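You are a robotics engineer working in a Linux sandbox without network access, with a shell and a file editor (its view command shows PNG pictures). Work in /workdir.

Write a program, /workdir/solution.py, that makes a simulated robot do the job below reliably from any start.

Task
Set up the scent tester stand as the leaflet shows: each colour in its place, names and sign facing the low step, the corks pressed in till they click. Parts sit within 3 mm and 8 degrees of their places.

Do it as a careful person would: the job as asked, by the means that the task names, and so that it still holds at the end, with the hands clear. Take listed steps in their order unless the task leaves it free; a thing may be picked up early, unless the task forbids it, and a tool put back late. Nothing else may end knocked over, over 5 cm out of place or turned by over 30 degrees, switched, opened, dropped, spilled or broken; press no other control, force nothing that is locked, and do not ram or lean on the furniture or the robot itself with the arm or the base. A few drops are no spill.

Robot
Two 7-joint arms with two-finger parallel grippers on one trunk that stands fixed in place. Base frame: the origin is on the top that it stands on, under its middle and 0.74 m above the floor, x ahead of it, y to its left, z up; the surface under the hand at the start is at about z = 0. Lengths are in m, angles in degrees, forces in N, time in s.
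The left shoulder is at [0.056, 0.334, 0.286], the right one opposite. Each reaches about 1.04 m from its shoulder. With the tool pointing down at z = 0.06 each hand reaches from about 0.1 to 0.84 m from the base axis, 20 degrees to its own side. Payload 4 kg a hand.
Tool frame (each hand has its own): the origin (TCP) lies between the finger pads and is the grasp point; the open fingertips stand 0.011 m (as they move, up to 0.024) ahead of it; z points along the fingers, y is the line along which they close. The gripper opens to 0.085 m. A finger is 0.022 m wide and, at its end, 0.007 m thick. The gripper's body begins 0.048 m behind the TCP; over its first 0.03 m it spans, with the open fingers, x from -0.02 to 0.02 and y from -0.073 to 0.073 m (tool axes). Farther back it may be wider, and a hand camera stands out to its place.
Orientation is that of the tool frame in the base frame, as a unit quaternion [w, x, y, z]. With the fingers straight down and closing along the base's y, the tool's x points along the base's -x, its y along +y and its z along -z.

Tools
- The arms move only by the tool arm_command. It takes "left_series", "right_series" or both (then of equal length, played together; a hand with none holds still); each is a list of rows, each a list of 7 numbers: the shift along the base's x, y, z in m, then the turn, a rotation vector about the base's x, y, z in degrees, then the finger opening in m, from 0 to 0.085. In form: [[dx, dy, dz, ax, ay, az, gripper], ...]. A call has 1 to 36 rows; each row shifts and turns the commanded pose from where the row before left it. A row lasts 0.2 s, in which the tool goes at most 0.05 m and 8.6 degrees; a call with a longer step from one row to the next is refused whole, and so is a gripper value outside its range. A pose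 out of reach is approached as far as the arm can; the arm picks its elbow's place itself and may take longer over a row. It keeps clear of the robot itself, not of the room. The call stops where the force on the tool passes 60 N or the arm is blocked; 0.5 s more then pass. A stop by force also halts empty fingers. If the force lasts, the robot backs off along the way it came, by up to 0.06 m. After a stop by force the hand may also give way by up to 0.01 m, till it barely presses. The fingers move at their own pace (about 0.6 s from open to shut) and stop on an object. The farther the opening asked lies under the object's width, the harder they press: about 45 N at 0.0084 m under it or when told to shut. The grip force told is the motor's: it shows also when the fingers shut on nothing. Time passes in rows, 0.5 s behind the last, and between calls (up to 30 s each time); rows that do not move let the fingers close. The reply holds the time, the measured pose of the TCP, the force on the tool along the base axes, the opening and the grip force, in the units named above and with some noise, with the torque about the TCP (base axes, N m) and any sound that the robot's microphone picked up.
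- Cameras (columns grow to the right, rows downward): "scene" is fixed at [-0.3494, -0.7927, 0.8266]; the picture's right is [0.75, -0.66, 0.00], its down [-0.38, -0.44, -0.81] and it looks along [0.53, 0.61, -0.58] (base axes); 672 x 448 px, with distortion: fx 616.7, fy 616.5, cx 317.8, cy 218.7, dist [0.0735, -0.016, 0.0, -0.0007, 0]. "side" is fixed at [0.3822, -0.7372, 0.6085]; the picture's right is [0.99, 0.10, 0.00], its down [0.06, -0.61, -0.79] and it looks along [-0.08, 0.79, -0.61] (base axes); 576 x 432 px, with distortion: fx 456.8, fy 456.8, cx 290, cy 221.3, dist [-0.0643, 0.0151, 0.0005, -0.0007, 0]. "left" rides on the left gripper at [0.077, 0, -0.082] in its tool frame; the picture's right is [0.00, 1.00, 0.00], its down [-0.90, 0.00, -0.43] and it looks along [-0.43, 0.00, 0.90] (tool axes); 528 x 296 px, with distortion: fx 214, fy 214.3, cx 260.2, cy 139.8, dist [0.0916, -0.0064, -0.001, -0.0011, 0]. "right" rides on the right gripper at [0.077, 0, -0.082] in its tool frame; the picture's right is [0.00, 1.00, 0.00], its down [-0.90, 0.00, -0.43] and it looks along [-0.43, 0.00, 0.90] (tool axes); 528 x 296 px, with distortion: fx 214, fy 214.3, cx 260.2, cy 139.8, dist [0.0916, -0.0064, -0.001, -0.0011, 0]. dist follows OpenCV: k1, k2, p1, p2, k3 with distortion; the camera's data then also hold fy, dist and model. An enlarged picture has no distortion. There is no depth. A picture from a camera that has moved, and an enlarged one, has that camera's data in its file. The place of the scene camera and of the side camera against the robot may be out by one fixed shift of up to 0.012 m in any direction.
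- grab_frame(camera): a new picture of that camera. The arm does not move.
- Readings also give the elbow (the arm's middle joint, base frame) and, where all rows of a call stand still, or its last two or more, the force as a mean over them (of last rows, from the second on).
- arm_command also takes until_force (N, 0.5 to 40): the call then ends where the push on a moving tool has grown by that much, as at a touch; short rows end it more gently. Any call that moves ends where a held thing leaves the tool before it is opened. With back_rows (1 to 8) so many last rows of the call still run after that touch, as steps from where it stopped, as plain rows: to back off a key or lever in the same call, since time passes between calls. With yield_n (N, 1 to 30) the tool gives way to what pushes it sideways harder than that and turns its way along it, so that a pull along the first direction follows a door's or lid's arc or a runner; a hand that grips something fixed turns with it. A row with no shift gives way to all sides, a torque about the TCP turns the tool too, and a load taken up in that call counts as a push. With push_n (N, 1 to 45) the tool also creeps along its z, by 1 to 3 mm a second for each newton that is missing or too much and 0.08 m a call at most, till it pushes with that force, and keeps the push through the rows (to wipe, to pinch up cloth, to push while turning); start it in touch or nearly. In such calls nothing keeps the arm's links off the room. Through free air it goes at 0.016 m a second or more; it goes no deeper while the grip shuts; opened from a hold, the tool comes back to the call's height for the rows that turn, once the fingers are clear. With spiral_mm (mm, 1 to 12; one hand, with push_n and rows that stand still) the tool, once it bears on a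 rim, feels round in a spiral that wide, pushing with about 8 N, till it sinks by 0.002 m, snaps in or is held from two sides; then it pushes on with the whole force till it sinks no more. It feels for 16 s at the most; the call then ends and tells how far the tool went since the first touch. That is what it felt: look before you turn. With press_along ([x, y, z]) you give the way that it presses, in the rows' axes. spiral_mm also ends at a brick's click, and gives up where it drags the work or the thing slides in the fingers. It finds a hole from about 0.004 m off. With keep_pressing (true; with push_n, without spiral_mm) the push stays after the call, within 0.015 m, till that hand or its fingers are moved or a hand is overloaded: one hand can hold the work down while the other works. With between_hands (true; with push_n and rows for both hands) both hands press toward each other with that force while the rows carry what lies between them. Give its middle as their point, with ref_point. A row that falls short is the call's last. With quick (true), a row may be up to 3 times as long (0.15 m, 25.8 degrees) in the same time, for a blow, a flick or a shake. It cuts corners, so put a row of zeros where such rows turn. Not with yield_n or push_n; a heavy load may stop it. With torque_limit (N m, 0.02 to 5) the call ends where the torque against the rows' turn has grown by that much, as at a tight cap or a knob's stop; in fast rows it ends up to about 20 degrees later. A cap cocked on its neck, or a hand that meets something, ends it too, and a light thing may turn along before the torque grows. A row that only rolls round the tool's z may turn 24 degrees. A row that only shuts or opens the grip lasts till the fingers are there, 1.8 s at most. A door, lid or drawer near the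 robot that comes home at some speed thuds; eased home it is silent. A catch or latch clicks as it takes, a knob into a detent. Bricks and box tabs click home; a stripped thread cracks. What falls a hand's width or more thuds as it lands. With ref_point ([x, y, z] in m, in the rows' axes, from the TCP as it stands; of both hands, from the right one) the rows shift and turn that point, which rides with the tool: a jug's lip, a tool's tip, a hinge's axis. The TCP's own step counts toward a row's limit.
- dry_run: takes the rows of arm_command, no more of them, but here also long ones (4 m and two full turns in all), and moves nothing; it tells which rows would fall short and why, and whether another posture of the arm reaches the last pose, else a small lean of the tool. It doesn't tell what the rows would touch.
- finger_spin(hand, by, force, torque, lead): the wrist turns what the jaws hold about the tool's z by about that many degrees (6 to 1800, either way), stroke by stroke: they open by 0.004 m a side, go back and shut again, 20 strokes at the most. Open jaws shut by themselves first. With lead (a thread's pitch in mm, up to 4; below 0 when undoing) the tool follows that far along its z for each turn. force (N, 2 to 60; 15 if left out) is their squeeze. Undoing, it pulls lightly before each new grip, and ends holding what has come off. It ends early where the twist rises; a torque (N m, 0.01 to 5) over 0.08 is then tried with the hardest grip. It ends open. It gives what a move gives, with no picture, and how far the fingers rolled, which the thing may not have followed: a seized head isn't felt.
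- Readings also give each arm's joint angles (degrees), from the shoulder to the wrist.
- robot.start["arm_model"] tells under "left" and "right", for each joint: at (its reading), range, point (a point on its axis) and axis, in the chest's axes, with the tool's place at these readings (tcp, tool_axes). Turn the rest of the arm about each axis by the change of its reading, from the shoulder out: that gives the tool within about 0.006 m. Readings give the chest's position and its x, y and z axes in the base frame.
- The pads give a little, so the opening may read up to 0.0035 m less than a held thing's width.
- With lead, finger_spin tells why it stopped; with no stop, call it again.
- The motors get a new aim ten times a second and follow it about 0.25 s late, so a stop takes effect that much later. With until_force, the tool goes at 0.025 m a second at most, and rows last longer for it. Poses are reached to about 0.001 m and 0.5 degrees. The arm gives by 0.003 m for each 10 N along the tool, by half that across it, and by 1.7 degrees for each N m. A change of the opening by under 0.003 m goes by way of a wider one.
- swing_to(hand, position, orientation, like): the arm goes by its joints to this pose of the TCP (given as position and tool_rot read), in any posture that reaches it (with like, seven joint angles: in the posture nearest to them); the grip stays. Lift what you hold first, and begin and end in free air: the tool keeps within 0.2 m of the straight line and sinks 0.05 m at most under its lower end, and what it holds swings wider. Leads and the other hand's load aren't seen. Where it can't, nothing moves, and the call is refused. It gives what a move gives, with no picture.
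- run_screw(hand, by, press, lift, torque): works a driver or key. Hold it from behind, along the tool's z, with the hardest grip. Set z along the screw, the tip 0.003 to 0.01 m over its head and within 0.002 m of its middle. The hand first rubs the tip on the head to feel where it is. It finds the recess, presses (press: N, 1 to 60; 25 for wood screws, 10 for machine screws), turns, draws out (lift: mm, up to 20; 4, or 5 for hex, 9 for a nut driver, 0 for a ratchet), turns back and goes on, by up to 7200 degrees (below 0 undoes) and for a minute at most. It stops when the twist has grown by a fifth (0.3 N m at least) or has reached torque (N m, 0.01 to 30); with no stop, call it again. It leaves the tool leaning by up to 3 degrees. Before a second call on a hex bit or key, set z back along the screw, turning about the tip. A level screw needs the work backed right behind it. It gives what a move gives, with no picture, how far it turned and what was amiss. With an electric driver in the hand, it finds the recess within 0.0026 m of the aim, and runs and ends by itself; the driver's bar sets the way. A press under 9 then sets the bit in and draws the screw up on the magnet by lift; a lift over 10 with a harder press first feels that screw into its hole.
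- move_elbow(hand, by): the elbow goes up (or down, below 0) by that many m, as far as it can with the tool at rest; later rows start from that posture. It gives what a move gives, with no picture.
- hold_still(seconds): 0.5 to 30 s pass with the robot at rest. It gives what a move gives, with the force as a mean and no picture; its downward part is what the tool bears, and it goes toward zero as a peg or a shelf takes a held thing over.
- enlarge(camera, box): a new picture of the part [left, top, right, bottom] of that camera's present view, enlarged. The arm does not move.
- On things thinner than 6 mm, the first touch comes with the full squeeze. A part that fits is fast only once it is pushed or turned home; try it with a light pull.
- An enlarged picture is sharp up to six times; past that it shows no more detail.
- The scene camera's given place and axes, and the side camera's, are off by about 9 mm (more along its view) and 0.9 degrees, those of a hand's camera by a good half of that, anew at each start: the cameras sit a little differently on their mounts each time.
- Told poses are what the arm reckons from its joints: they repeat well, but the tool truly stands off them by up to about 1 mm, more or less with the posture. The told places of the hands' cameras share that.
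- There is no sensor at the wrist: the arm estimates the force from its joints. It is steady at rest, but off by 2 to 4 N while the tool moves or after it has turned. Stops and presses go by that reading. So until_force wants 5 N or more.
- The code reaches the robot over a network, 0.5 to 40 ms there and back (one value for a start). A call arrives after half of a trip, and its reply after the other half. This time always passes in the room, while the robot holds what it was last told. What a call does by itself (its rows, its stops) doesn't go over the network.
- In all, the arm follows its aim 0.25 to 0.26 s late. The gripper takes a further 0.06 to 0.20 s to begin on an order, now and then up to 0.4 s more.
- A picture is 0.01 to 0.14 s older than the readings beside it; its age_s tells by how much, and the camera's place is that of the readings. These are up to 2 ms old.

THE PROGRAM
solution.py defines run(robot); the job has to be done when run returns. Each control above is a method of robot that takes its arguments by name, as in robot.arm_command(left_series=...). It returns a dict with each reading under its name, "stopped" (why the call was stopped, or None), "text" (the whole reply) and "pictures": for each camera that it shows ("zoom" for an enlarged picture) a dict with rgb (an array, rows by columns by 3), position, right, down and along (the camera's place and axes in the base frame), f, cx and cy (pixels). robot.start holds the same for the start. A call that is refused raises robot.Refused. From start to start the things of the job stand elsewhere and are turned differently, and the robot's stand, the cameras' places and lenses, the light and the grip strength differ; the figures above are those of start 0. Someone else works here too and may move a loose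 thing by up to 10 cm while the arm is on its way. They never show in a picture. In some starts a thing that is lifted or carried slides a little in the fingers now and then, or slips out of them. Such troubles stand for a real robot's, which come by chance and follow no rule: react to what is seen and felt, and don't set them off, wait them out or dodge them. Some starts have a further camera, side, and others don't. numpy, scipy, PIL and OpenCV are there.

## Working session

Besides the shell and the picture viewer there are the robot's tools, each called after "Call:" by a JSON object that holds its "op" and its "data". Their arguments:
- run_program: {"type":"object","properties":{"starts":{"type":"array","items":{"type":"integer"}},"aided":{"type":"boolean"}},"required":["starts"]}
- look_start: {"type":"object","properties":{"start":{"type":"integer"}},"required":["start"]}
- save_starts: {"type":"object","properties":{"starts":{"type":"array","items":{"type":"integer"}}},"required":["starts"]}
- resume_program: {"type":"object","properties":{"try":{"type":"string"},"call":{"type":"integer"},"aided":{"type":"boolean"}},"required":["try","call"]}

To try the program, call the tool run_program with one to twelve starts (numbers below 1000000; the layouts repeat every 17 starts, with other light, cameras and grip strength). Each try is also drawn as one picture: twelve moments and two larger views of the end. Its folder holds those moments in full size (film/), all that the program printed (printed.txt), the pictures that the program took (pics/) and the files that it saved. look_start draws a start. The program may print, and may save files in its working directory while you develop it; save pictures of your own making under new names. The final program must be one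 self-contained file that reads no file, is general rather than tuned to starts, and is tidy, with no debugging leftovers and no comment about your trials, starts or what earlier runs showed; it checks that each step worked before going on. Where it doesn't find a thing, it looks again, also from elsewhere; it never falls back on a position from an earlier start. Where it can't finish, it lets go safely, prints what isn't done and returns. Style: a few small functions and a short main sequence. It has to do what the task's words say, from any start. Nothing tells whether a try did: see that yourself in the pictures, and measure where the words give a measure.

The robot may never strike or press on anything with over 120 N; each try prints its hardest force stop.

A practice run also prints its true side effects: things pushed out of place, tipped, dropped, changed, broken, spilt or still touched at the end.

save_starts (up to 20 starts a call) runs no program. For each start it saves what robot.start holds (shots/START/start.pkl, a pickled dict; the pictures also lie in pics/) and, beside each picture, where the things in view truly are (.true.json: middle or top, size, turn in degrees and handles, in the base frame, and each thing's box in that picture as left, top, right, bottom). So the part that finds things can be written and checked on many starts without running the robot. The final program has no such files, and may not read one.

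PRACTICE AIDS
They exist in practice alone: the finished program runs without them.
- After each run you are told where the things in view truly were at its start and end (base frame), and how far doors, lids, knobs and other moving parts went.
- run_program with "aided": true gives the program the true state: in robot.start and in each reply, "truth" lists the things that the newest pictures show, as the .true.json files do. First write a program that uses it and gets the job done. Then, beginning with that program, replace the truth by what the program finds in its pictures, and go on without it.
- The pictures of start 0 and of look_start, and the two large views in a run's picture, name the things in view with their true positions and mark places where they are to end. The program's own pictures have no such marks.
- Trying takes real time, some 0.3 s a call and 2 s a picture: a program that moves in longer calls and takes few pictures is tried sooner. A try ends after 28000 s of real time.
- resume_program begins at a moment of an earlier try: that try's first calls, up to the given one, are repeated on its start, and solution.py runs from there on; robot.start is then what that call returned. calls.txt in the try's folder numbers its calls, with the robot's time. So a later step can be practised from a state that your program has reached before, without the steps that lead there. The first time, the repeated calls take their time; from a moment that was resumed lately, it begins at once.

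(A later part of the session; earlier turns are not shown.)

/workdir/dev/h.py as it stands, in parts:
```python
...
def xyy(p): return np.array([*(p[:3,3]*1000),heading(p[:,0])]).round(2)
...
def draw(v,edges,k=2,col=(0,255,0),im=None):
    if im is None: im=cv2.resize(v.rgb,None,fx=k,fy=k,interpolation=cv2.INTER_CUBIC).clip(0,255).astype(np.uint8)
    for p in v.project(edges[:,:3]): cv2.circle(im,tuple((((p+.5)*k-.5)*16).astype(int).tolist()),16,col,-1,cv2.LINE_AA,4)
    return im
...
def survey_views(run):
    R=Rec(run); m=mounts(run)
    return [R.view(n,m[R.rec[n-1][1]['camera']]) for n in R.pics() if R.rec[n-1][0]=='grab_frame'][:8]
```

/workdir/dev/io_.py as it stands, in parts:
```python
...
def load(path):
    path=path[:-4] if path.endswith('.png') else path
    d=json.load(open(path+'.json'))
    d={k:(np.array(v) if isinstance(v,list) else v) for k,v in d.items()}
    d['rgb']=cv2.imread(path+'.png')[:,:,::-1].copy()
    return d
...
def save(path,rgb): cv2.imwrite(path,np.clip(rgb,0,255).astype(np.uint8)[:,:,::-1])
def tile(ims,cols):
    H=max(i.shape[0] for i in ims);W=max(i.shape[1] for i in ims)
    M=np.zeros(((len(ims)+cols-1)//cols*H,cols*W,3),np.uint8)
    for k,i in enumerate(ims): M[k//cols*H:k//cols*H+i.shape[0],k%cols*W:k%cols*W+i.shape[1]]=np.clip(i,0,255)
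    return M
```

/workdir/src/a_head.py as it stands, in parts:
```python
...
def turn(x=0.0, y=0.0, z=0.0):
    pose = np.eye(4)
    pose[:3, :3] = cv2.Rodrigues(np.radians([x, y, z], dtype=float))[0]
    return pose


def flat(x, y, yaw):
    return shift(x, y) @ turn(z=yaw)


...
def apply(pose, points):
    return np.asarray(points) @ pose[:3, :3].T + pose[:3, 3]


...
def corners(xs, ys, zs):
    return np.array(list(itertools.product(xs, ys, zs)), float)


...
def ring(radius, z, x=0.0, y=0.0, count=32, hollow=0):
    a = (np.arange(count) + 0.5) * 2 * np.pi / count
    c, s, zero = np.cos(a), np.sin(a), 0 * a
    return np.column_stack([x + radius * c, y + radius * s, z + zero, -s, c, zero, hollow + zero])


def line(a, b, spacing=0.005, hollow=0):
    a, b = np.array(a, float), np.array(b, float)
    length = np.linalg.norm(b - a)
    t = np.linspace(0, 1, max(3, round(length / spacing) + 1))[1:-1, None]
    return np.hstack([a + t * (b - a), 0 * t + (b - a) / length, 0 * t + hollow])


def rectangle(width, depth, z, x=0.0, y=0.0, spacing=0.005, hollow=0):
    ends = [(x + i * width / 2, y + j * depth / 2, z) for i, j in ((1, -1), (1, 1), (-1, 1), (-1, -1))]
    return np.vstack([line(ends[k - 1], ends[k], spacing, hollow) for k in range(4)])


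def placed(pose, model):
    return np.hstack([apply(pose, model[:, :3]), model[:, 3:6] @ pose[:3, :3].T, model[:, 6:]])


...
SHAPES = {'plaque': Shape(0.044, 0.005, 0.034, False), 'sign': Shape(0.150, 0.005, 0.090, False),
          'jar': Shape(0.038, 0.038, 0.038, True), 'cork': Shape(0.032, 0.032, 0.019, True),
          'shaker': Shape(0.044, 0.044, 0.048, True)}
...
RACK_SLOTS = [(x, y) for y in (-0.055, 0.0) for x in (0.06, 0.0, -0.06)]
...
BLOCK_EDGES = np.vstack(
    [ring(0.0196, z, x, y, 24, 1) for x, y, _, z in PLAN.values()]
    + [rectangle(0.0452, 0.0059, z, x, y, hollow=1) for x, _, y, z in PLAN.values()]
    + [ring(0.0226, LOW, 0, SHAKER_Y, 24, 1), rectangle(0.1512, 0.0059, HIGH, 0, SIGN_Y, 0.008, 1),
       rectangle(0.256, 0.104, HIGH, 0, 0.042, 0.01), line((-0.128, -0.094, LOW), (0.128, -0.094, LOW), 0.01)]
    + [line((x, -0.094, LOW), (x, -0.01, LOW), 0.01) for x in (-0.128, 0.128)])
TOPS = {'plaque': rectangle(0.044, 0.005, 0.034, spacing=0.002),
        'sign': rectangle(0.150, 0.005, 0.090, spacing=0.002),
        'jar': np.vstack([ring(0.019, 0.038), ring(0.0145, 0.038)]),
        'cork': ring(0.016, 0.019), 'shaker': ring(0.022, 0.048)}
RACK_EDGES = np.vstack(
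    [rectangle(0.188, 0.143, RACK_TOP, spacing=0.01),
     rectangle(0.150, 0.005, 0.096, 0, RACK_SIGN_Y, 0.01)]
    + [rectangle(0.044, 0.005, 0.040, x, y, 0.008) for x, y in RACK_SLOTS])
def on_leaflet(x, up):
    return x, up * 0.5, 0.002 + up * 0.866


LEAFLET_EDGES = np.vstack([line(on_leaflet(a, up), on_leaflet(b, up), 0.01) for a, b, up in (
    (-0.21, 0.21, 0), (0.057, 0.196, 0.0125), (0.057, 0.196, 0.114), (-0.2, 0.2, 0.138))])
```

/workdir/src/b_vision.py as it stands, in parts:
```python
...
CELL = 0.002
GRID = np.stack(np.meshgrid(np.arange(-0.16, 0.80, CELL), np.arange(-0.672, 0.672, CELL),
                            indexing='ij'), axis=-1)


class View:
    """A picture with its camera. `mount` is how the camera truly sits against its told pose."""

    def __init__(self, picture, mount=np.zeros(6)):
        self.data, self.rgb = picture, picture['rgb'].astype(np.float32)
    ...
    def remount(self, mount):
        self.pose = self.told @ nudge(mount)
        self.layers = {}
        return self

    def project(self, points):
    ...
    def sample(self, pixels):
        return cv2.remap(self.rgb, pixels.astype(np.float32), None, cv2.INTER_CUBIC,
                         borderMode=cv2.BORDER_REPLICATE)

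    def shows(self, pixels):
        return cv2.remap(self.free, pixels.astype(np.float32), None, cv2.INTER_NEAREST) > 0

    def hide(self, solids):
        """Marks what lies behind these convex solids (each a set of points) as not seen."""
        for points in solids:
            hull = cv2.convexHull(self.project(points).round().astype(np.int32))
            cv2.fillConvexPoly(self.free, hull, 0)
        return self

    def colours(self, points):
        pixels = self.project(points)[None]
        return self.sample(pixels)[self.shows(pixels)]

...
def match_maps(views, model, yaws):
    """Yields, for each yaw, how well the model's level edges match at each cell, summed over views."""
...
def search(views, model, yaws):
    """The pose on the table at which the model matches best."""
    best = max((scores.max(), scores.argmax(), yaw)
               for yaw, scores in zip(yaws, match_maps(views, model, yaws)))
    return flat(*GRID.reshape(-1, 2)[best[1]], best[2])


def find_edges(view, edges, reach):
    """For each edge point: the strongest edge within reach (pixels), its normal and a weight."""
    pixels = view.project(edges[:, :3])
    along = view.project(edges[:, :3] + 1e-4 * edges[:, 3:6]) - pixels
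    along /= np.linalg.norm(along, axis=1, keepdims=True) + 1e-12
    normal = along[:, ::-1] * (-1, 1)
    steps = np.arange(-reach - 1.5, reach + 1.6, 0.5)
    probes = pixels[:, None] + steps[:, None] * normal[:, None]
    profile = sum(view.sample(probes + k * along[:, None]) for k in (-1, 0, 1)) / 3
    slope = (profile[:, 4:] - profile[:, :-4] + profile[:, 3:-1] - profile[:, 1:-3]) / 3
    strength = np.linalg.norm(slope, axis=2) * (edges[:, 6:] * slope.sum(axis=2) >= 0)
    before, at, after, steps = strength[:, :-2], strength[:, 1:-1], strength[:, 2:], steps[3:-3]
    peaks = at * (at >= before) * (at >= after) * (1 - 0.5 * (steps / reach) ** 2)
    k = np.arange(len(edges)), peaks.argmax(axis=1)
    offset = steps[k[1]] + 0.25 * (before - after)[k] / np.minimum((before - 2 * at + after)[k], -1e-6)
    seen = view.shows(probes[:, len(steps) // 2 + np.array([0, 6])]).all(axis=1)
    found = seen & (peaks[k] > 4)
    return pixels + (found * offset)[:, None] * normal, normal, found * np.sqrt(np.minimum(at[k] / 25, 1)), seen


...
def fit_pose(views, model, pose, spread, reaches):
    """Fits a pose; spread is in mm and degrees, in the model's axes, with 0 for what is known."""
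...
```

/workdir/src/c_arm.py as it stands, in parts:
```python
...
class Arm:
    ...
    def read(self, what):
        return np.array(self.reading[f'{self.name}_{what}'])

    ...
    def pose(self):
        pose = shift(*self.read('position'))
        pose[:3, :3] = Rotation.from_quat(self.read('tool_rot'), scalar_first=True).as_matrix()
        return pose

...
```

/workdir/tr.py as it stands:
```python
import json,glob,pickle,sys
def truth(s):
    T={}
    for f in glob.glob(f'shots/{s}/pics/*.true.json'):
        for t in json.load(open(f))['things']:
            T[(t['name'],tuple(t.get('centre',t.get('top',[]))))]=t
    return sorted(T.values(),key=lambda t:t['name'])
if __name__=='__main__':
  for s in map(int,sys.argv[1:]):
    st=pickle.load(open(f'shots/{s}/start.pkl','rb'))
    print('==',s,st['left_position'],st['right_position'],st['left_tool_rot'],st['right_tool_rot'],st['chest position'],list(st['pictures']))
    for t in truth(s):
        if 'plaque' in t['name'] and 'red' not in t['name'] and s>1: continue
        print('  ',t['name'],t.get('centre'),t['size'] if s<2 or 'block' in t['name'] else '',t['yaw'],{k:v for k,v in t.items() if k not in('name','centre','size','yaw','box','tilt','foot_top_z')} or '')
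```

View /tmp/m.png

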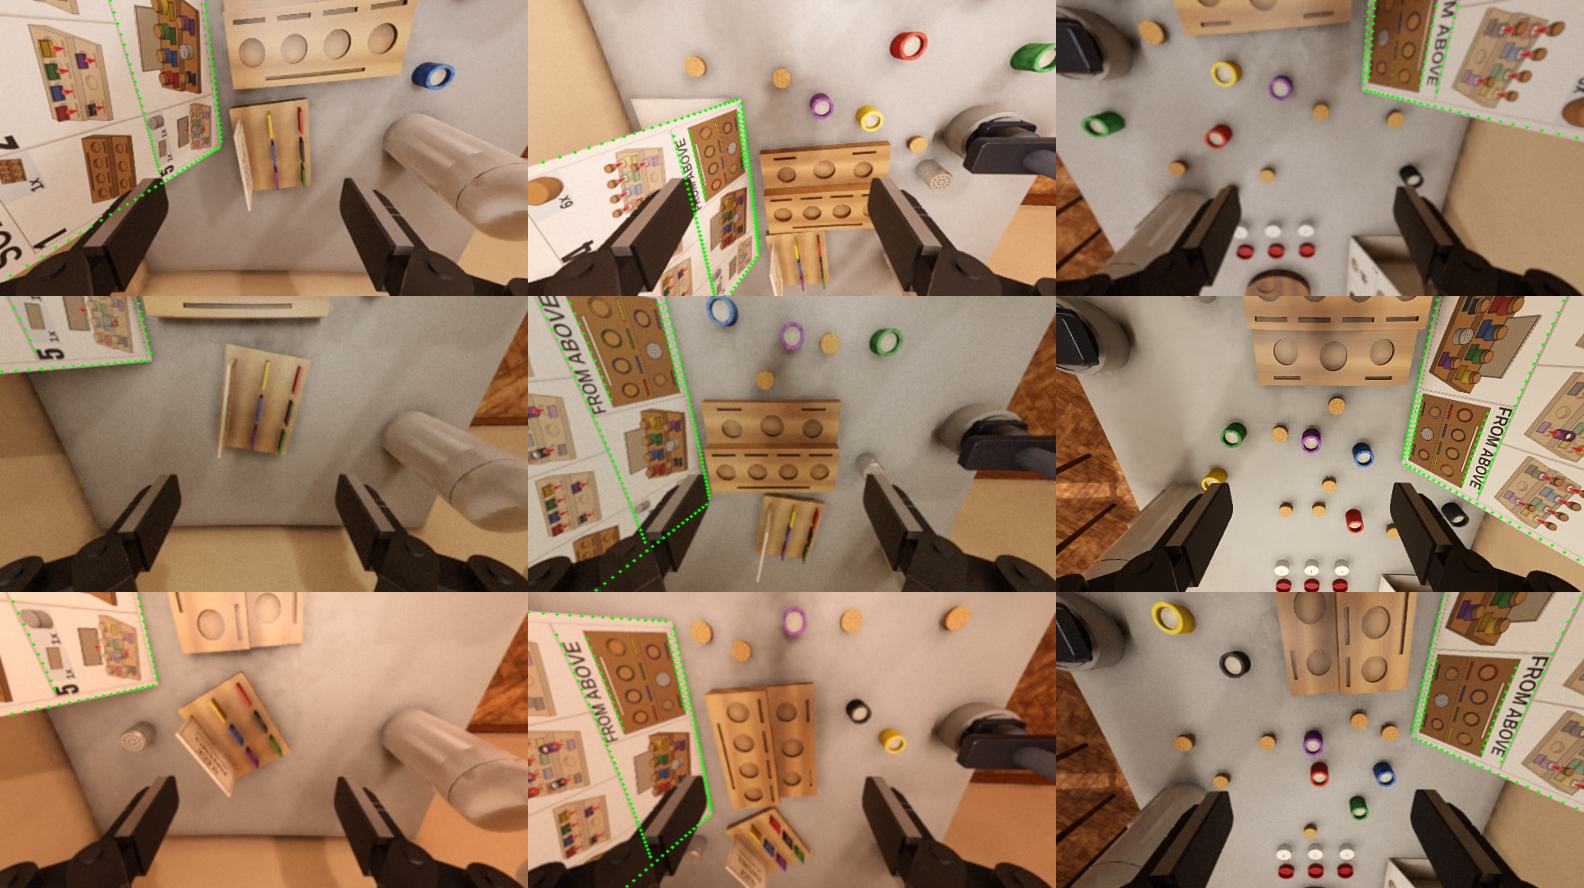

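```bash
cd /workdir && cat > /tmp/t.py <<'E'
exec(open('/workdir/dev/h.py').read())
LE=np.vstack([LEAFLET_EDGES]+[line(on_leaflet(x,0),on_leaflet(x,.3),.01) for x in(-.21,.21)])
TOPS['jar']=np.vstack([ring(.019,.038),ring(.0135,.038)]); TOPS['shaker']=np.vstack([ring(.019,.048),ring(.022,.044)]);TOPS['cork']=ring(.0158,.019)
out={}
for s in (1,2,3,6,8,9,11,13):
    V=survey_views(f'009_start{s}'); t=time.time()
    P=search(V,LEAFLET_EDGES,range(-110,-69,2))
    Q,sh=fit_pose(V,LE,P,[20,5,0,0,0,2],[16,8,4,2,2])
    T=truth(s); b=[t for t in T if 'block' in t['name']][0]; B=flat(*b['centre'][:2],b['yaw'])
    K=search(V,RACK_EDGES,range(0,360,3)); K,sh=fit_pose(V,RACK_EDGES,K,[3,3,0,0,0,2],[4,2,2])
    out[s]=(B,K,Q)
    print(s,xyy(K),round(sh,2),[(t['centre'],t['yaw']) for t in T if 'blue name' in t['name']])
pickle.dump(out,open('/tmp/big.pkl','wb'))
E
python3 /tmp/t.py; cat > /tmp/t2.py <<'E'
exec(open('/workdir/dev/h.py').read())
TOPS['jar']=np.vstack([ring(.019,.038),ring(.0135,.038)]); TOPS['shaker']=np.vstack([ring(.019,.048),ring(.022,.044)]);TOPS['cork']=ring(.0158,.019)
big=pickle.load(open('/tmp/big.pkl','rb'))
for s in map(int,sys.argv[1:]):
    V=survey_views(f'009_start{s}'); B,K,Q=big[s]; T=truth(s)
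    for v in V:
        v.hide([apply(B,corners((-.128,.128),(-.094,.094),(0,.03))),apply(K,corners((-.094,.094),(-.072,.072),(0,.018))),apply(Q,[on_leaflet(x,u) for x in(-.21,.21) for u in(0,.3)])]+[ring(.046,z,.06,y)[:,:3].tolist()+ring(.046,.25,.06,y)[:,:3].tolist() for z in [0] for y in(-.33,.33)])
        v.white=np.median(v.colours(np.dstack([GRID[80:350:8,60:-60:8],np.zeros_like(GRID[80:350:8,60:-60:8,:1])]).reshape(-1,3)),axis=0)
    print('==',s)
    for kind in('jar','cork','shaker'):
        M=np.array([next(match_maps([v],TOPS[kind],[0])) for v in V]); S=np.sort(M,axis=0)[-2:].mean(axis=0)
        pk=np.argwhere((S==ndimage.maximum_filter(S,11))&(S>.45)); pk=pk[np.argsort(-S[tuple(pk.T)])][:14]
        for i,j in pk:
            p=GRID[i,j]; near=[t['name'] for t in T if np.hypot(*(t['centre'][:2]-p))<.008]
            best=np.argsort(-M[:,i,j])[:2]; h=SHAPES[kind].height
            def col(r): return np.mean([np.median(V[k].sample(V[k].project(ring(r,h,*p)[None,:,:3]))[0],axis=0)/V[k].white for k in best],axis=0)
            print(kind,(p*1000).round(),S[i,j].round(2),np.sort(M[:,i,j])[::-1][:4].round(2),col({'jar':.016,'cork':.012,'shaker':.017}[kind]).round(2),col(.005).round(2),*near)
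E
python3 /tmp/t2.py 2 9
```

```text
1 [ 357.95  333.3     0.   -100.3 ] 0.88 [([0.358, 0.333, 0.023], -100.0)]
2 [321.75 353.57   0.   -82.4 ] 0.93 [([0.321, 0.355, 0.023], -83.0)]
3 [ 350.66  267.44    0.   -100.07] 0.85 [([0.351, 0.267, 0.023], -100.0)]
6 [249.55 292.75   0.   -81.73] 0.87 [([0.25, 0.294, 0.023], -82.0)]
8 [373.82 299.39   0.   -80.37] 0.86 [([0.372, 0.301, 0.023], -80.0)]
9 [394.67 329.37   0.   -59.04] 0.77 [([0.395, 0.33, 0.023], -59.0)]
11 [366.72 228.79   0.   -81.26] 0.87 [([0.366, 0.229, 0.023], -81.0)]
13 [385.3  342.84   0.   -89.45] 0.88 [([0.384, 0.345, 0.023], -89.0)]
== 2
jar [200. -34.] 0.94 [0.95 0.93 0.87 0.75] [1.21 1.15 0.58] [1.05 1.03 0.95] yellow scent tester
jar [ 164. -150.] 0.91 [0.92 0.9  0.84 0.  ] [1.14 0.57 0.51] [1.18 1.22 1.22] red scent tester
jar [290. -58.] 0.87 [0.88 0.86 0.75 0.3 ] [0.84 0.57 0.97] [1.13 1.15 1.14] purple scent tester
jar [ 492. -124.] 0.85 [0.86 0.84 0.18 0.  ] [0.95 0.89 0.8 ] [1.17 0.99 0.64]
jar [ 72. 214.] 0.85 [0.91 0.79 0.4  0.  ] [0.69 0.95 1.43] [1.21 1.26 1.3 ] blue scent tester
jar [ -26. -126.] 0.79 [0.8  0.78 0.46 0.  ] [0.58 0.88 0.57] [0.99 0.99 0.93] green scent tester
jar [ 358. -110.] 0.71 [0.82 0.61 0.06 0.  ] [0.91 0.82 0.72] [1.12 0.9  0.55]
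jar [114.  20.] 0.7 [0.71 0.69 0.13 0.09] [0.99 0.95 0.77] [1.23 1.07 0.71]
jar [ 250. -452.] 0.69 [0.71 0.67 0.13 0.  ] [0.86 0.32 0.31] [1.04 0.36 0.34]
jar [ 324. -450.] 0.68 [0.71 0.65 0.22 0.  ] [0.83 0.33 0.31] [1.04 0.33 0.32]
jar [ 326. -464.] 0.68 [0.7  0.65 0.13 0.  ] [0.86 0.36 0.35] [1.   0.34 0.33]
jar [ 246. -380.] 0.67 [0.75 0.59 0.14 0.  ] [1.24 1.29 1.32] [1.3  1.37 1.4 ]
jar [ 546. -248.] 0.67 [0.86 0.47 0.44 0.09] [0.34 0.3  0.28] [0.92 0.91 0.84] black scent tester
jar [ 322. -380.] 0.64 [0.71 0.57 0.15 0.  ] [1.24 1.29 1.32] [1.31 1.38 1.41]
cork [ 500. -122.] 0.93 [0.93 0.93 0.87 0.41] [1.17 1.   0.66] [1.17 1.   0.64]
cork [ 152. -152.] 0.92 [0.93 0.91 0.65 0.  ] [1.07 0.79 0.75] [1.18 1.21 1.21]
cork [100.  22.] 0.91 [0.91 0.9  0.9  0.8 ] [1.22 1.06 0.72] [1.23 1.07 0.71] tester cork
cork [ 358. -106.] 0.9 [0.93 0.87 0.75 0.74] [1.11 0.9  0.58] [1.12 0.91 0.55]
cork [ 322. -406.] 0.89 [0.91 0.87 0.85 0.84] [1.3  1.36 1.4 ] [1.29 1.34 1.37]
cork [ 242. -406.] 0.89 [0.9  0.87 0.87 0.85] [1.29 1.36 1.4 ] [1.28 1.34 1.37]
cork [ 156. -292.] 0.87 [0.88 0.85 0.66 0.  ] [1.13 0.96 0.66] [1.14 0.96 0.61]
cork [192. -34.] 0.86 [0.92 0.81 0.61 0.39] [1.21 1.22 0.97] [1.24 1.28 1.29]
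cork [ 162. -406.] 0.86 [0.86 0.85 0.65 0.58] [1.28 1.35 1.38] [1.27 1.33 1.35]
cork [  64. -224.] 0.85 [0.87 0.83 0.   0.  ] [1.08 0.87 0.56] [1.1  0.87 0.52]
cork [ 242. -248.] 0.83 [0.87 0.79 0.75 0.32] [1.15 0.99 0.68] [1.17 1.   0.64]
cork [ 322. -474.] 0.81 [0.85 0.76 0.68 0.61] [0.89 0.28 0.26] [0.99 0.33 0.31]
cork [ 244. -476.] 0.78 [0.82 0.75 0.67 0.46] [0.98 0.35 0.34] [1.05 0.38 0.37]
cork [288. -58.] 0.78 [0.82 0.74 0.31 0.25] [1.04 0.94 1.1 ] [1.13 1.15 1.14] purple scent tester
shaker [ 324. -442.] 0.77 [0.86 0.69 0.16 0.  ] [0.87 0.42 0.41] [1.   0.32 0.31]
shaker [204. -30.] 0.75 [0.83 0.68 0.36 0.32] [1.16 1.1  0.62] [1.04 1.02 0.94] yellow scent tester
shaker [ 180. -150.] 0.74 [0.76 0.72 0.06 0.  ] [0.93 0.61 0.55] [1.19 1.04 1.04]
shaker [ 252. -442.] 0.73 [0.83 0.63 0.13 0.  ] [0.89 0.37 0.36] [1.01 0.34 0.33]
shaker [ 324. -460.] 0.72 [ 0.73  0.7  -0.   -0.  ] [0.91 0.44 0.42] [0.95 0.32 0.31]
shaker [ 324. -426.] 0.7 [0.75 0.65 0.   0.  ] [0.81 0.41 0.38] [0.97 0.34 0.32]
shaker [290. -54.] 0.68 [0.75 0.62 0.29 0.28] [0.81 0.6  0.89] [1.03 1.02 0.98] purple scent tester
shaker [62. 84.] 0.68 [0.68 0.68 0.55 0.  ] [1.14 1.13 1.13] [1.06 1.05 1.04] steel shaker
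shaker [ 252. -458.] 0.68 [0.81 0.54 0.   0.  ] [0.92 0.41 0.41] [0.99 0.36 0.34]
shaker [ 484. -126.] 0.65 [0.66 0.64 0.   0.  ] [0.96 0.95 0.92] [1.17 1.   0.64]
shaker [124.  22.] 0.63 [ 0.67  0.6   0.   -0.  ] [0.96 0.97 0.79] [1.24 1.08 0.72]
shaker [ -18. -120.] 0.62 [0.63 0.62 0.03 0.  ] [0.73 0.99 0.72] [0.75 0.77 0.69]
shaker [ 252. -428.] 0.62 [0.69 0.56 0.   0.  ] [0.84 0.35 0.33] [0.94 0.32 0.3 ]
shaker [ 80. 210.] 0.59 [0.6  0.59 0.22 0.  ] [0.76 0.98 1.39] [1.15 1.21 1.27]
== 9
jar [144.  24.] 0.96 [0.96 0.95 0.92 0.85] [1.28 1.18 0.43] [1.06 1.02 0.93] yellow scent tester
jar [ 352. -256.] 0.9 [0.94 0.86 0.84 0.37] [1.02 0.43 0.35] [1.16 1.14 1.09] red scent tester
jar [ 340. -184.] 0.88 [0.89 0.87 0.83 0.74] [0.87 0.6  1.03] [1.18 1.19 1.18] purple scent tester
jar [220. -38.] 0.87 [0.89 0.84 0.82 0.81] [0.43 0.4  0.4 ] [1.23 1.26 1.26] black scent tester
jar [ 486. -256.] 0.85 [0.88 0.82 0.8  0.22] [0.53 0.72 1.1 ] [1.21 1.22 1.18] blue scent tester
jar [ 438. -348.] 0.84 [0.89 0.8  0.76 0.74] [0.52 0.88 0.53] [1.2  1.23 1.19] green scent tester
jar [ 256. -182.] 0.78 [ 0.83  0.73  0.14 -0.  ] [1.07 1.03 0.89] [1.24 1.05 0.68]
jar [ 422. -142.] 0.75 [0.8  0.69 0.04 0.  ] [0.93 0.85 0.73] [1.16 0.93 0.56]
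jar [ 478. -164.] 0.74 [0.83 0.66 0.13 0.  ] [1.01 0.96 0.79] [1.22 1.03 0.65]
jar [ 108. -182.] 0.73 [0.76 0.7  0.05 0.  ] [1.01 0.95 0.77] [1.21 1.   0.63]
jar [ 416. -540.] 0.66 [0.7  0.62 0.   0.  ] [0.65 0.16 0.15] [1.03 0.23 0.23]
jar [ 256. -166.] 0.66 [0.72 0.59 0.   0.  ] [1.   0.96 0.8 ] [1.24 1.01 0.63]
jar [ 268. -540.] 0.65 [0.7  0.61 0.   0.  ] [0.68 0.22 0.21] [1.04 0.29 0.28]
jar [ 422. -124.] 0.65 [0.71 0.6  0.   0.  ] [0.94 0.88 0.73] [1.2  0.97 0.59]
cork [ 426. -140.] 0.92 [0.94 0.9  0.89 0.8 ] [1.16 0.93 0.57] [1.16 0.93 0.56]
cork [ 488. -166.] 0.92 [0.93 0.91 0.89 0.86] [1.23 1.04 0.68] [1.23 1.03 0.66]
cork [ 250. -184.] 0.91 [0.91 0.9  0.9  0.84] [1.24 1.06 0.71] [1.24 1.05 0.68]
cork [  94. -184.] 0.91 [0.91 0.9  0.89 0.  ] [1.2  1.   0.64] [1.2  1.   0.63]
cork [134.  26.] 0.9 [0.92 0.89 0.63 0.42] [1.14 1.11 0.81] [1.21 1.22 1.17]
cork [212. -40.] 0.89 [0.89 0.89 0.62 0.49] [1.04 1.06 1.05] [1.23 1.27 1.26] black scent tester
cork [ 342. -504.] 0.87 [0.92 0.82 0.62 0.  ] [1.39 1.46 1.5 ] [1.37 1.43 1.47]
cork [ 328. -432.] 0.87 [0.9  0.83 0.79 0.72] [1.11 0.9  0.58] [1.13 0.9  0.53] tester cork
cork [ 338. -180.] 0.86 [0.88 0.85 0.39 0.  ] [1.06 0.98 1.09] [1.19 1.21 1.21] purple scent tester
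cork [ 420. -504.] 0.85 [0.89 0.82 0.74 0.  ] [1.39 1.45 1.48] [1.37 1.43 1.45]
cork [ 260. -504.] 0.85 [0.88 0.82 0.65 0.  ] [1.39 1.46 1.49] [1.37 1.43 1.46]
cork [ 350. -266.] 0.85 [0.89 0.8  0.53 0.4 ] [1.02 0.66 0.59] [1.14 1.12 1.06]
cork [ 418. -572.] 0.82 [ 0.82  0.81  0.58 -0.  ] [0.98 0.24 0.23] [1.05 0.25 0.23]
cork [ 340. -198.] 0.81 [0.88 0.74 0.   0.  ] [0.92 0.7  1.06] [1.17 1.17 1.14]
shaker [150.  22.] 0.78 [0.79 0.78 0.6  0.5 ] [1.31 1.28 0.63] [1.18 1.19 1.14] yellow scent tester
shaker [ 352. -252.] 0.78 [0.79 0.77 0.48 0.27] [1.06 0.6  0.55] [1.09 1.05 1.  ] red scent tester
shaker [228. -34.] 0.75 [0.85 0.65 0.34 0.19] [0.4  0.37 0.32] [1.25 1.29 1.29]
shaker [ 342. -528.] 0.74 [0.86 0.62 0.   0.  ] [0.74 0.31 0.29] [0.98 0.26 0.25]
shaker [ 342. -546.] 0.74 [0.83 0.65 0.   0.  ] [0.87 0.31 0.29] [0.99 0.25 0.24]
shaker [ 270. -530.] 0.72 [0.79 0.65 0.   0.  ] [0.85 0.32 0.31] [0.91 0.23 0.22]
shaker [ 414. -546.] 0.72 [0.83 0.61 0.   0.  ] [0.9  0.28 0.27] [0.99 0.24 0.23]
shaker [ 414. -528.] 0.71 [ 0.83  0.6   0.   -0.  ] [0.77 0.27 0.27] [0.97 0.22 0.21]
shaker [582. 336.] 0.71 [0.76 0.66 0.28 0.  ] [1.16 1.18 1.21] [1.05 1.05 1.07] steel shaker
shaker [ 436. -344.] 0.71 [0.76 0.66 0.48 0.29] [0.62 0.91 0.63] [1.21 1.23 1.19]
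shaker [ 342. -178.] 0.69 [0.73 0.65 0.63 0.34] [0.75 0.56 0.81] [1.14 1.13 1.08] purple scent tester
shaker [ 270. -548.] 0.68 [0.7  0.66 0.   0.  ] [0.92 0.32 0.31] [0.95 0.26 0.26]
shaker [ 482. -248.] 0.68 [0.68 0.68 0.5  0.08] [0.74 0.9  1.21] [0.75 0.77 0.77]
shaker [ 118. -182.] 0.66 [0.66 0.66 0.   0.  ] [0.94 0.94 0.73] [1.21 1.01 0.63]
```

```bash
cd /workdir && python3 - <<'E'
s=open('src/b_vision.py').read()
a=s.index("    def colours(self, points):"); b=s.index("def find_edges(")
s=s[:a]+'''    def white(self):
        """The colour of the table, which is grey."""
        pixels = self.project(on_plane(0)[80:350:4, 60:-60:4])
        seen = self.sample(pixels)[self.shows(pixels)]
        return np.median(seen, axis=0) if len(seen) > 20 else np.median(self.rgb, axis=(0, 1))


class Mosaic:
    """Views laid over each other on level planes, the nearest camera counting most."""

    def __init__(self, views):
        self.views, self.planes = views, {}

    def plane(self, z):
        """Edge directions (as doubled angles in complex form) and colours at height z."""
        if z not in self.planes:
            points, edges, colours, total = on_plane(z), 0, 0, 1e-6
            for view in self.views:
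                pixels = view.project(points)
                image = view.sample(pixels)
                weight = view.shows(pixels) / np.square(points - view.pose[:3, 3]).sum(axis=2) ** 2
                slope = cv2.Scharr(image, -1, 0, 1, scale=1 / 32) + 1j * cv2.Scharr(image, -1, 1, 0, scale=1 / 32)
                doubled = (slope * slope).sum(axis=2)
                edges = edges + weight * doubled / (np.abs(doubled) + 30)
                colours = colours + weight[..., None] * image / view.white()
                total = total + weight
            self.planes[z] = (edges / total).astype(np.complex64), (colours / total[..., None]).astype(np.float32)
        return self.planes[z]

    def colours(self, points):
        cells = ((points[:, :2] - GRID[0, 0]) / CELL).round().astype(int)
        return self.plane(round(points[0, 2], 3))[1][tuple(np.clip(cells, 0, np.array(GRID.shape[:2]) - 1).T)]

    def matches(self, model, yaws):
        """Yields, for each yaw, how well the model's level edges match at each cell."""
        heights = model[:, 2].round(3)
        spectra = {z: fft.fft2(self.plane(z)[0]) for z in np.unique(heights)}
        for yaw in yaws:
            edges, total = placed(turn(z=yaw), model), 0
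            for z, spectrum in spectra.items():
                rows, kernel = edges[heights == z], np.zeros_like(spectrum)
                np.add.at(kernel, tuple((rows[:, :2] / CELL).round().astype(int).T),
                          -(rows[:, 3] + 1j * rows[:, 4]) ** 2)
                total = total + spectrum * fft.fft2(kernel).conj()
            yield fft.ifft2(total).real / len(model)

    def search(self, model, yaws):
        """The pose on the table at which the model matches best."""
        _, cell, yaw = max((scores.max(), scores.argmax(), yaw) for yaw, scores in zip(yaws, self.matches(model, yaws)))
        return flat(*GRID.reshape(-1, 2)[cell], yaw)

    def dots(self):
        """How well the ring of twelve holes in the shaker's top matches at each cell."""
        x, y = np.mgrid[-8:9, -8:9] * CELL
        band = np.exp(-((np.hypot(x, y) - 0.014) / 0.0015) ** 2)
        band, wave = band / band.sum(), 12 * np.arctan2(y, x)
        grey = self.plane(SHAPES['shaker'].height)[1].mean(axis=2)
        fine = grey - cv2.GaussianBlur(grey, (0, 0), 2)
        power = sum(cv2.filter2D(fine, -1, band * part(wave)) ** 2 for part in (np.cos, np.sin))
        return np.sqrt(2 * power / (cv2.filter2D(fine ** 2, -1, band) + 1e-4))


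'''+s[b:]
s=s.replace('''                            indexing='ij'), axis=-1)

''','''                            indexing='ij'), axis=-1)


def on_plane(z):
    return np.dstack([GRID, np.full(GRID.shape[:2], z)])

''').replace("        self.layers = {}\n","")
open('src/b_vision.py','w').write(s)
s=open('src/a_head.py').read()
s=s.replace("ring(0.0145, 0.038)","ring(0.0135, 0.038)").replace("'cork': ring(0.016, 0.019), 'shaker': ring(0.022, 0.048)","'cork': ring(0.0158, 0.019), 'shaker': ring(0.019, 0.048)")
open('src/a_head.py','w').write(s)
E
cat > /tmp/t2.py <<'E'
exec(open('/workdir/dev/h.py').read())
big=pickle.load(open('/tmp/big.pkl','rb'))
ims=[]
for s in map(int,sys.argv[1:]):
    V=survey_views(f'009_start{s}'); B,K,Q=big[s]; T=truth(s); t0=time.time()
    M=Mosaic(V[:4]); print('==',s,xyy(M.search(BLOCK_EDGES,range(0,360,3)))-xyy(B),end=' '); M=Mosaic(V); print(xyy(M.search(RACK_EDGES,range(0,360,3)))-xyy(K),xyy(M.search(LEAFLET_EDGES,range(-110,-69,2)))-xyy(Q),time.time()-t0)
    for v in V:
        v.hide([apply(B,corners((-.128,.128),(-.094,.094),(0,.03))),apply(K,corners((-.094,.094),(-.072,.072),(0,.018))),apply(Q,[on_leaflet(x,u) for x in(-.21,.21) for u in(0,.3)])]+[ring(.046,z,.06,y)[:,:3].tolist()+ring(.046,.25,.06,y)[:,:3].tolist() for z in [0] for y in(-.33,.33)])
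    M=Mosaic(V)
    for kind in('jar','cork','shaker'):
        S=M.dots() if kind=='shaker' else next(M.matches(TOPS[kind],[0]))
        pk=np.argwhere((S==ndimage.maximum_filter(S,11))&(S>.4)); pk=pk[np.argsort(-S[tuple(pk.T)])][:30]
        o=[]
        for i,j in pk:
            p=GRID[i,j]; near=[t['name'][:3].upper() for t in T if np.hypot(*(t['centre'][:2]-p))<.006]
            def col(r):
                c=np.median(M.colours(ring(r,SHAPES[kind].height,*p)),axis=0); h=cv2.cvtColor(c[None,None],cv2.COLOR_RGB2HSV)[0,0]; return f'{h[0]:.0f}/{h[1]:.2f}/{h[2]:.1f}',h
            c,h=col({'jar':.016,'cork':.011,'shaker':.017}[kind])
            if kind=='cork' and not(17<h[0]<47 and h[1]>.25): continue
            if kind=='jar' and ((17<h[0]<44 or h[1]<.2) and h[2]>.6): continue
            o.append(f"{S[i,j]:.2f} {c}{' '+col(.004)[0] if kind=='jar' else ''} {''.join(near)}")
        print(kind,' | '.join(o[:{'jar':8,'cork':8,'shaker':3}[kind]]))
    ims.append(M.plane(.038)[1][::-1,::-1]*180)
save('/tmp/m.png',tile(ims[:4],2))
E
python3 /tmp/t2.py 2 6 9 3 1 8 11 13
```

```text
== 2 [1. 0. 0. 1.] [0.25 0.43 0.   1.4 ] [ 0.34 -4.96  0.    0.8 ] 5.390559911727905
jar 0.89 62/0.35/1.3 149/0.03/1.2 YEL | 0.89 6/0.57/1.1 144/0.02/1.2 RED | 0.85 220/0.50/1.4 197/0.05/1.2 BLU | 0.85 281/0.40/1.0 90/0.02/1.1 PUR | 0.80 125/0.36/1.0 90/0.04/1.0 GRE | 0.79 11/0.16/0.3 49/0.07/1.0 BLA | 0.60 2/0.46/0.8 1/0.65/1.0  | 0.58 0/0.47/0.9 1/0.57/1.0 
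cork 0.89 37/0.51/1.1  | 0.88 41/0.43/1.2 TES | 0.88 40/0.45/1.1  | 0.86 37/0.50/1.1  | 0.86 39/0.45/1.1  | 0.83 40/0.43/1.2  | 0.56 30/0.60/1.0  | 0.46 24/0.69/0.7 
shaker 0.72 16/0.04/1.1 STE | 0.47 28/0.07/0.8  | 0.43 201/0.01/1.1 
== 6 [-1.  0.  0.  1.] [0.45 1.25 0.   0.73] [ 0.04  4.52  0.   -0.54] 5.553250074386597
jar 0.93 63/0.50/1.3 53/0.06/1.1 YEL | 0.90 5/0.54/1.2 159/0.02/1.2 RED | 0.88 220/0.50/1.2 91/0.02/1.2 BLU | 0.81 16/0.19/0.3 42/0.11/0.9 BLA | 0.81 285/0.40/0.9 40/0.07/1.1 PUR | 0.80 123/0.41/0.9 71/0.05/1.2 GRE | 0.62 2/0.67/0.8 1/0.72/1.0  | 0.60 0/0.67/0.8 1/0.69/1.0 
cork 0.90 36/0.52/1.1  | 0.90 37/0.53/1.1 TES | 0.89 36/0.52/1.1  | 0.89 39/0.46/1.2  | 0.87 39/0.47/1.2  | 0.83 39/0.46/1.2  | 0.47 22/0.80/0.6  | 0.40 25/0.68/0.7 
shaker 0.66 214/0.10/1.4 STE | 0.46 209/0.02/1.2  | 0.45 34/0.43/1.0 
== 9 [0. 0. 0. 1.] [-0.67  0.63  0.   -0.96] [ 0.31 -6.65  0.    0.03] 5.526726484298706
jar 0.93 56/0.56/1.3 49/0.07/1.2 YEL | 0.90 7/0.66/1.0 47/0.07/1.1 RED | 0.86 279/0.41/1.0 82/0.02/1.2 PUR | 0.85 19/0.10/0.5 124/0.02/1.2 BLA | 0.84 220/0.51/1.1 72/0.04/1.2 BLU | 0.83 121/0.36/1.0 87/0.04/1.2 GRE | 0.62 2/0.70/0.8 0/0.75/1.0  | 0.61 2/0.64/0.8 1/0.73/1.0 
cork 0.91 38/0.48/1.2  | 0.90 37/0.50/1.2  | 0.90 37/0.52/1.2  | 0.90 39/0.46/1.2  | 0.88 36/0.53/1.1  | 0.86 36/0.50/1.1 TES | 0.44 26/0.65/0.9  | 0.41 24/0.72/0.6 
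shaker 0.75 221/0.05/1.2 STE | 0.47 36/0.33/1.3  | 0.43 232/0.02/1.0 
== 3 [0. 2. 0. 0.] [-0.66  0.56  0.    1.07] [ 0.88  4.74  0.   -0.17] 5.353522300720215
jar 0.90 55/0.56/1.2 42/0.11/1.1 YEL | 0.88 7/0.66/1.0 47/0.04/1.1 RED | 0.88 219/0.48/1.3 189/0.03/1.2 BLU | 0.85 278/0.42/1.0 129/0.01/1.1 PUR | 0.82 123/0.36/0.9 91/0.03/1.1 GRE | 0.78 21/0.16/0.4 43/0.09/0.9 BLA | 0.61 1/0.73/0.8 1/0.75/1.0  | 0.60 2/0.67/0.8 2/0.69/1.0 
cork 0.91 38/0.48/1.1  | 0.90 36/0.54/1.1 TES | 0.89 37/0.50/1.1  | 0.89 37/0.51/1.1  | 0.88 40/0.44/1.2  | 0.88 40/0.45/1.2  | 0.43 25/0.74/0.7  | 0.41 23/0.71/0.6 
shaker 0.73 223/0.08/1.3 STE | 0.45 216/0.07/1.1  | 0.45 37/0.32/1.2 
== 1 [ 0.  1.  0. -1.] [0.05 0.7  0.   1.3 ] [-0.1  -5.2   0.   -0.05] 5.5326948165893555
jar 0.93 57/0.49/1.3 57/0.06/1.1 YEL | 0.91 6/0.64/1.0 41/0.08/1.1 RED | 0.88 220/0.49/1.1 101/0.02/1.2 BLU | 0.85 14/0.07/0.5 159/0.03/1.2 BLA | 0.84 122/0.35/1.0 97/0.03/1.2 GRE | 0.83 282/0.43/1.0 53/0.04/1.1 PUR | 0.64 1/0.69/0.8 0/0.75/1.0  | 0.62 1/0.68/0.8 0/0.76/1.0 
cork 0.92 39/0.47/1.2  | 0.91 38/0.49/1.1  | 0.89 39/0.47/1.2  | 0.89 40/0.45/1.2  | 0.87 39/0.47/1.2 TES | 0.86 38/0.47/1.1  | 0.45 35/0.32/1.1  | 0.42 23/0.72/0.6 
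shaker 0.81 212/0.09/1.4 STE | 0.45 208/0.05/1.1  | 0.45 214/0.06/1.1 
== 8 [ 1.  0.  0. -1.] [ 0.18  0.61  0.   -0.63] [-0.73  3.29  0.    0.12] 5.308227300643921
jar 0.93 55/0.63/1.3 43/0.09/1.1 YEL | 0.89 6/0.62/1.1 155/0.02/1.2 RED | 0.87 16/0.10/0.4 93/0.02/1.2 BLA | 0.87 119/0.36/0.9 72/0.04/1.1 GRE | 0.85 277/0.44/1.1 167/0.02/1.2 PUR | 0.84 219/0.46/1.1 69/0.02/1.1 BLU | 0.64 1/0.66/0.8 1/0.74/1.0  | 0.61 2/0.68/0.8 1/0.71/1.0 
cork 0.91 35/0.55/1.1 TES | 0.90 39/0.47/1.2  | 0.89 39/0.47/1.1  | 0.89 39/0.45/1.2  | 0.88 39/0.47/1.2  | 0.88 37/0.50/1.1 
shaker 0.70 213/0.17/1.6 STE | 0.47 216/0.06/1.0  | 0.46 229/0.03/1.0 
== 11 [1. 0. 0. 1.] [-0.72  1.21  0.    0.26] [-0.02 -6.13  0.    0.18] 5.209992170333862
jar 0.94 59/0.42/1.3 167/0.03/1.2 YEL | 0.88 6/0.63/1.0 149/0.02/1.2 RED | 0.88 220/0.46/1.0 47/0.04/1.0 BLU | 0.83 281/0.42/0.9 183/0.03/1.2 PUR | 0.83 121/0.30/1.0 76/0.05/1.1 GRE | 0.80 17/0.14/0.4 46/0.06/1.0 BLA | 0.71 1/0.72/0.8 1/0.74/1.0  | 0.69 1/0.70/0.8 1/0.72/1.0 
cork 0.89 38/0.46/1.1  | 0.88 38/0.47/1.1  | 0.88 39/0.47/1.1  | 0.87 39/0.45/1.1 TES | 0.86 39/0.48/1.2  | 0.83 38/0.45/1.1  | 0.50 26/0.67/0.7  | 0.43 41/0.25/1.2 
shaker 0.62 221/0.04/1.2 STE | 0.46 214/0.03/1.0  | 0.44 214/0.06/1.1 
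== 13 [ 2.  0.  0. -1.] [ 0.7   1.16  0.   -0.55] [ 0.23  4.73  0.   -0.04] 5.22869873046875
jar 0.91 59/0.49/1.3 49/0.08/1.2 YEL | 0.90 7/0.57/1.1 40/0.06/1.1 RED | 0.88 25/0.10/0.4 159/0.02/1.2 BLA | 0.85 219/0.51/1.2 73/0.03/1.1 BLU | 0.84 121/0.38/0.9 61/0.05/1.1 GRE | 0.83 277/0.38/1.1 60/0.03/1.1 PUR | 0.66 2/0.68/0.8 1/0.75/1.0  | 0.63 3/0.68/0.8 1/0.71/1.0 
cork 0.92 37/0.50/1.1  | 0.91 38/0.48/1.2  | 0.90 37/0.50/1.1 TES | 0.89 35/0.55/1.1  | 0.87 38/0.50/1.1  | 0.86 37/0.48/1.1  | 0.44 25/0.72/0.6  | 0.42 27/0.57/0.8 
shaker 0.66 215/0.11/1.5 STE | 0.48 219/0.04/1.1  | 0.45 237/0.02/1.0 
```

View /tmp/m.png

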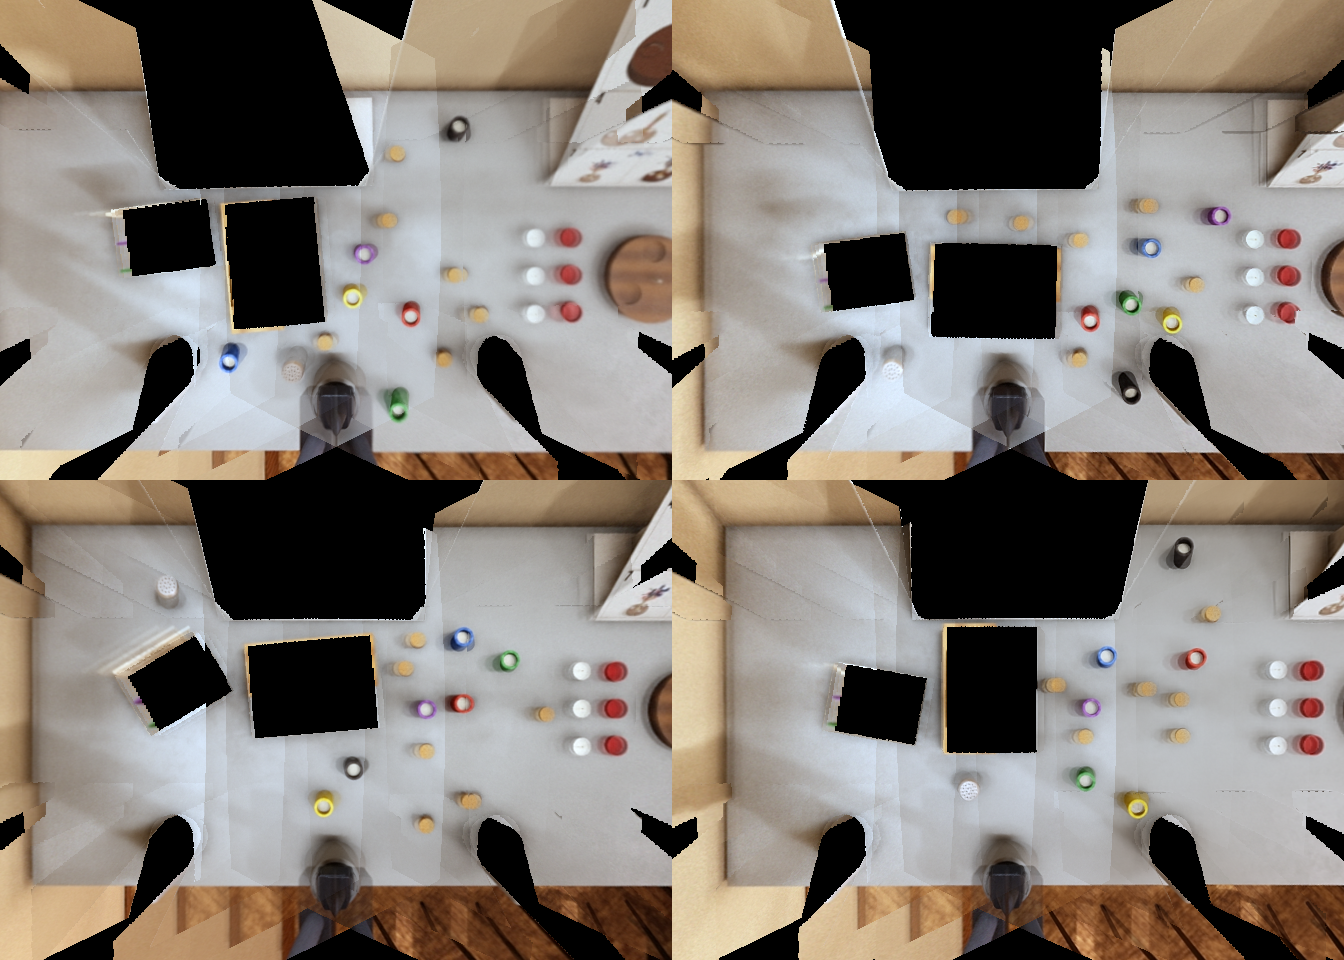

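```bash
cd /workdir && ls src dev runs && wc -l src/* && grep -n "def \|^class " src/b_vision.py
```

```text
dev:
explore1.py
explore2.py
h.py
io_.py
kin.py
tail.py
v0.py

runs:
002_start1
003_start1
004_start0
005_start0
005_start11
005_start5
006_start0
007_start0
008_start0
009_start1
009_start11
009_start13
009_start2
009_start3
009_start6
009_start8
009_start9

src:
a_head.py
b_vision.py
c_arm.py
  125 src/a_head.py
  160 src/b_vision.py
  184 src/c_arm.py
  469 total
9:def on_plane(z):
13:class View:
16:    def __init__(self, picture, mount=np.zeros(6)):
24:    def remount(self, mount):
28:    def project(self, points):
38:    def sample(self, pixels):
42:    def shows(self, pixels):
45:    def hide(self, solids):
52:    def white(self):
59:class Mosaic:
62:    def __init__(self, views):
65:    def plane(self, z):
81:    def colours(self, points):
85:    def matches(self, model, yaws):
98:    def search(self, model, yaws):
103:    def dots(self):
114:def find_edges(view, edges, reach):
134:def fit(scene, spread, reaches):
143:        def misses(x):
152:def fit_pose(views, model, pose, spread, reaches):
156:    def moved(x):
```

```bash
cd /workdir && cat > /tmp/t.py <<'E'
exec(open('/workdir/dev/h.py').read())
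big=pickle.load(open('/tmp/big.pkl','rb'))
for s in (1,2,3,6,8,9,11,13):
    V=survey_views(f'009_start{s}'); B,K,Q=big[s]
    M=Mosaic(V); o=[]
    for x,y in RACK_SLOTS:
        c=M.colours(apply(K,line((x-.02,y,.038),(x+.02,y,.038),.002)[:,:3])); h=cv2.cvtColor(np.median(c,axis=0)[None,None],cv2.COLOR_RGB2HSV)[0,0]; o.append(f'{h[0]:.0f}/{h[1]:.2f}/{h[2]:.1f}')
    # walls: table edge lines at z=0
    e=M.plane(0.)[0]; 
    rows=np.abs(e[:,60:-60].mean(axis=1)); cols=np.abs(e[150:400].mean(axis=0))
    xs=GRID[:,0,0]; ys=GRID[0,:,1]
    kx=np.argmax(rows*(xs>Q[0,3]+.1)); ky=np.argmax(cols*(ys>.45)); kf=np.argmax(rows*(xs<0))
    print(s,o,'back',round(xs[kx]-Q[0,3],3),'left',round(ys[ky],3),round(ys[ky]-Q[1,3],3),round(ys[ky]-K[1,3],3),'front',round(xs[kf],3))
E
python3 /tmp/t.py
```

```text
1 ['0/0.36/1.2', '11/0.03/0.7', '116/0.31/0.9', '60/0.41/1.3', '228/0.39/1.1', '284/0.38/0.9'] back 0.188 left 0.638 0.607 0.305 front -0.05
2 ['0/0.34/1.2', '23/0.03/0.7', '117/0.31/0.9', '67/0.37/1.4', '227/0.42/1.3', '279/0.39/1.0'] back 0.212 left 0.45 0.307 0.096 front -0.15
3 ['4/0.46/1.1', '2/0.02/0.7', '117/0.28/1.0', '54/0.53/1.3', '228/0.39/1.2', '279/0.35/1.0'] back 0.185 left 0.588 0.607 0.321 front -0.05
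6 ['3/0.46/1.1', '344/0.03/0.6', '119/0.31/0.9', '60/0.47/1.4', '227/0.41/1.3', '274/0.37/1.1'] back 0.216 left 0.638 0.611 0.345 front -0.152
8 ['6/0.49/1.1', '340/0.02/0.7', '121/0.26/1.0', '56/0.59/1.3', '228/0.42/1.2', '276/0.41/1.0'] back 0.209 left 0.636 0.607 0.337 front -0.1
9 ['6/0.58/1.0', '352/0.03/0.7', '115/0.29/0.9', '57/0.48/1.3', '228/0.44/1.1', '280/0.44/0.9'] back 0.186 left 0.638 0.607 0.309 front -0.05
11 ['3/0.38/1.1', '30/0.17/0.6', '121/0.24/1.0', '53/0.47/1.2', '232/0.38/0.9', '274/0.32/1.1'] back 0.222 left 0.54 0.596 0.311 front -0.05
13 ['4/0.36/1.2', '25/0.10/0.6', '108/0.36/0.8', '58/0.46/1.4', '228/0.43/1.2', '277/0.46/1.0'] back 0.208 left 0.634 0.605 0.291 front -0.048
```

```bash
cd /workdir && cat > /tmp/t.py <<'E'
exec(open('/workdir/dev/h.py').read())
ims=[]
E=np.vstack([ring(.055,0,count=48),ring(.055,.065,count=48),rectangle(.13,.06,.11,0,0),rectangle(.13,.06,.07,0,0)])
def P(t): return np.vstack([ring(.022,z,-.0-t*(z-.11),0,16) for z in(.11,.2,.3,.4,.5,.6)])
def crop(v,k):
    im=draw(v,E,k); im=draw(v,P(.5),k,(255,0,0),im); c=v.project(np.array([0,0,.09]))*k
    x=int(np.clip(c[0]-250,0,im.shape[1]-500)); y=int(np.clip(c[1]-250,0,im.shape[0]-500)); return im[y:y+500,x:x+500]
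V=survey_views('009_start6'); ims+=[crop(V[3],3),crop(V[7],3),crop(V[6],3)]
for s in (0,3,11):
    st=pickle.load(open(f'shots/{s}/start.pkl','rb')); ims.append(crop(View(st['pictures']['scene']),2))
for s in (1,2,6,8):
    st=pickle.load(open(f'shots/{s}/start.pkl','rb')); ims.append(crop(View(st['pictures']['side' if 'side' in st['pictures'] else 'scene']),2))
save('/tmp/m.png',tile(ims[:9],3))
E
python3 /tmp/t.py
```

```text
(no output)
```

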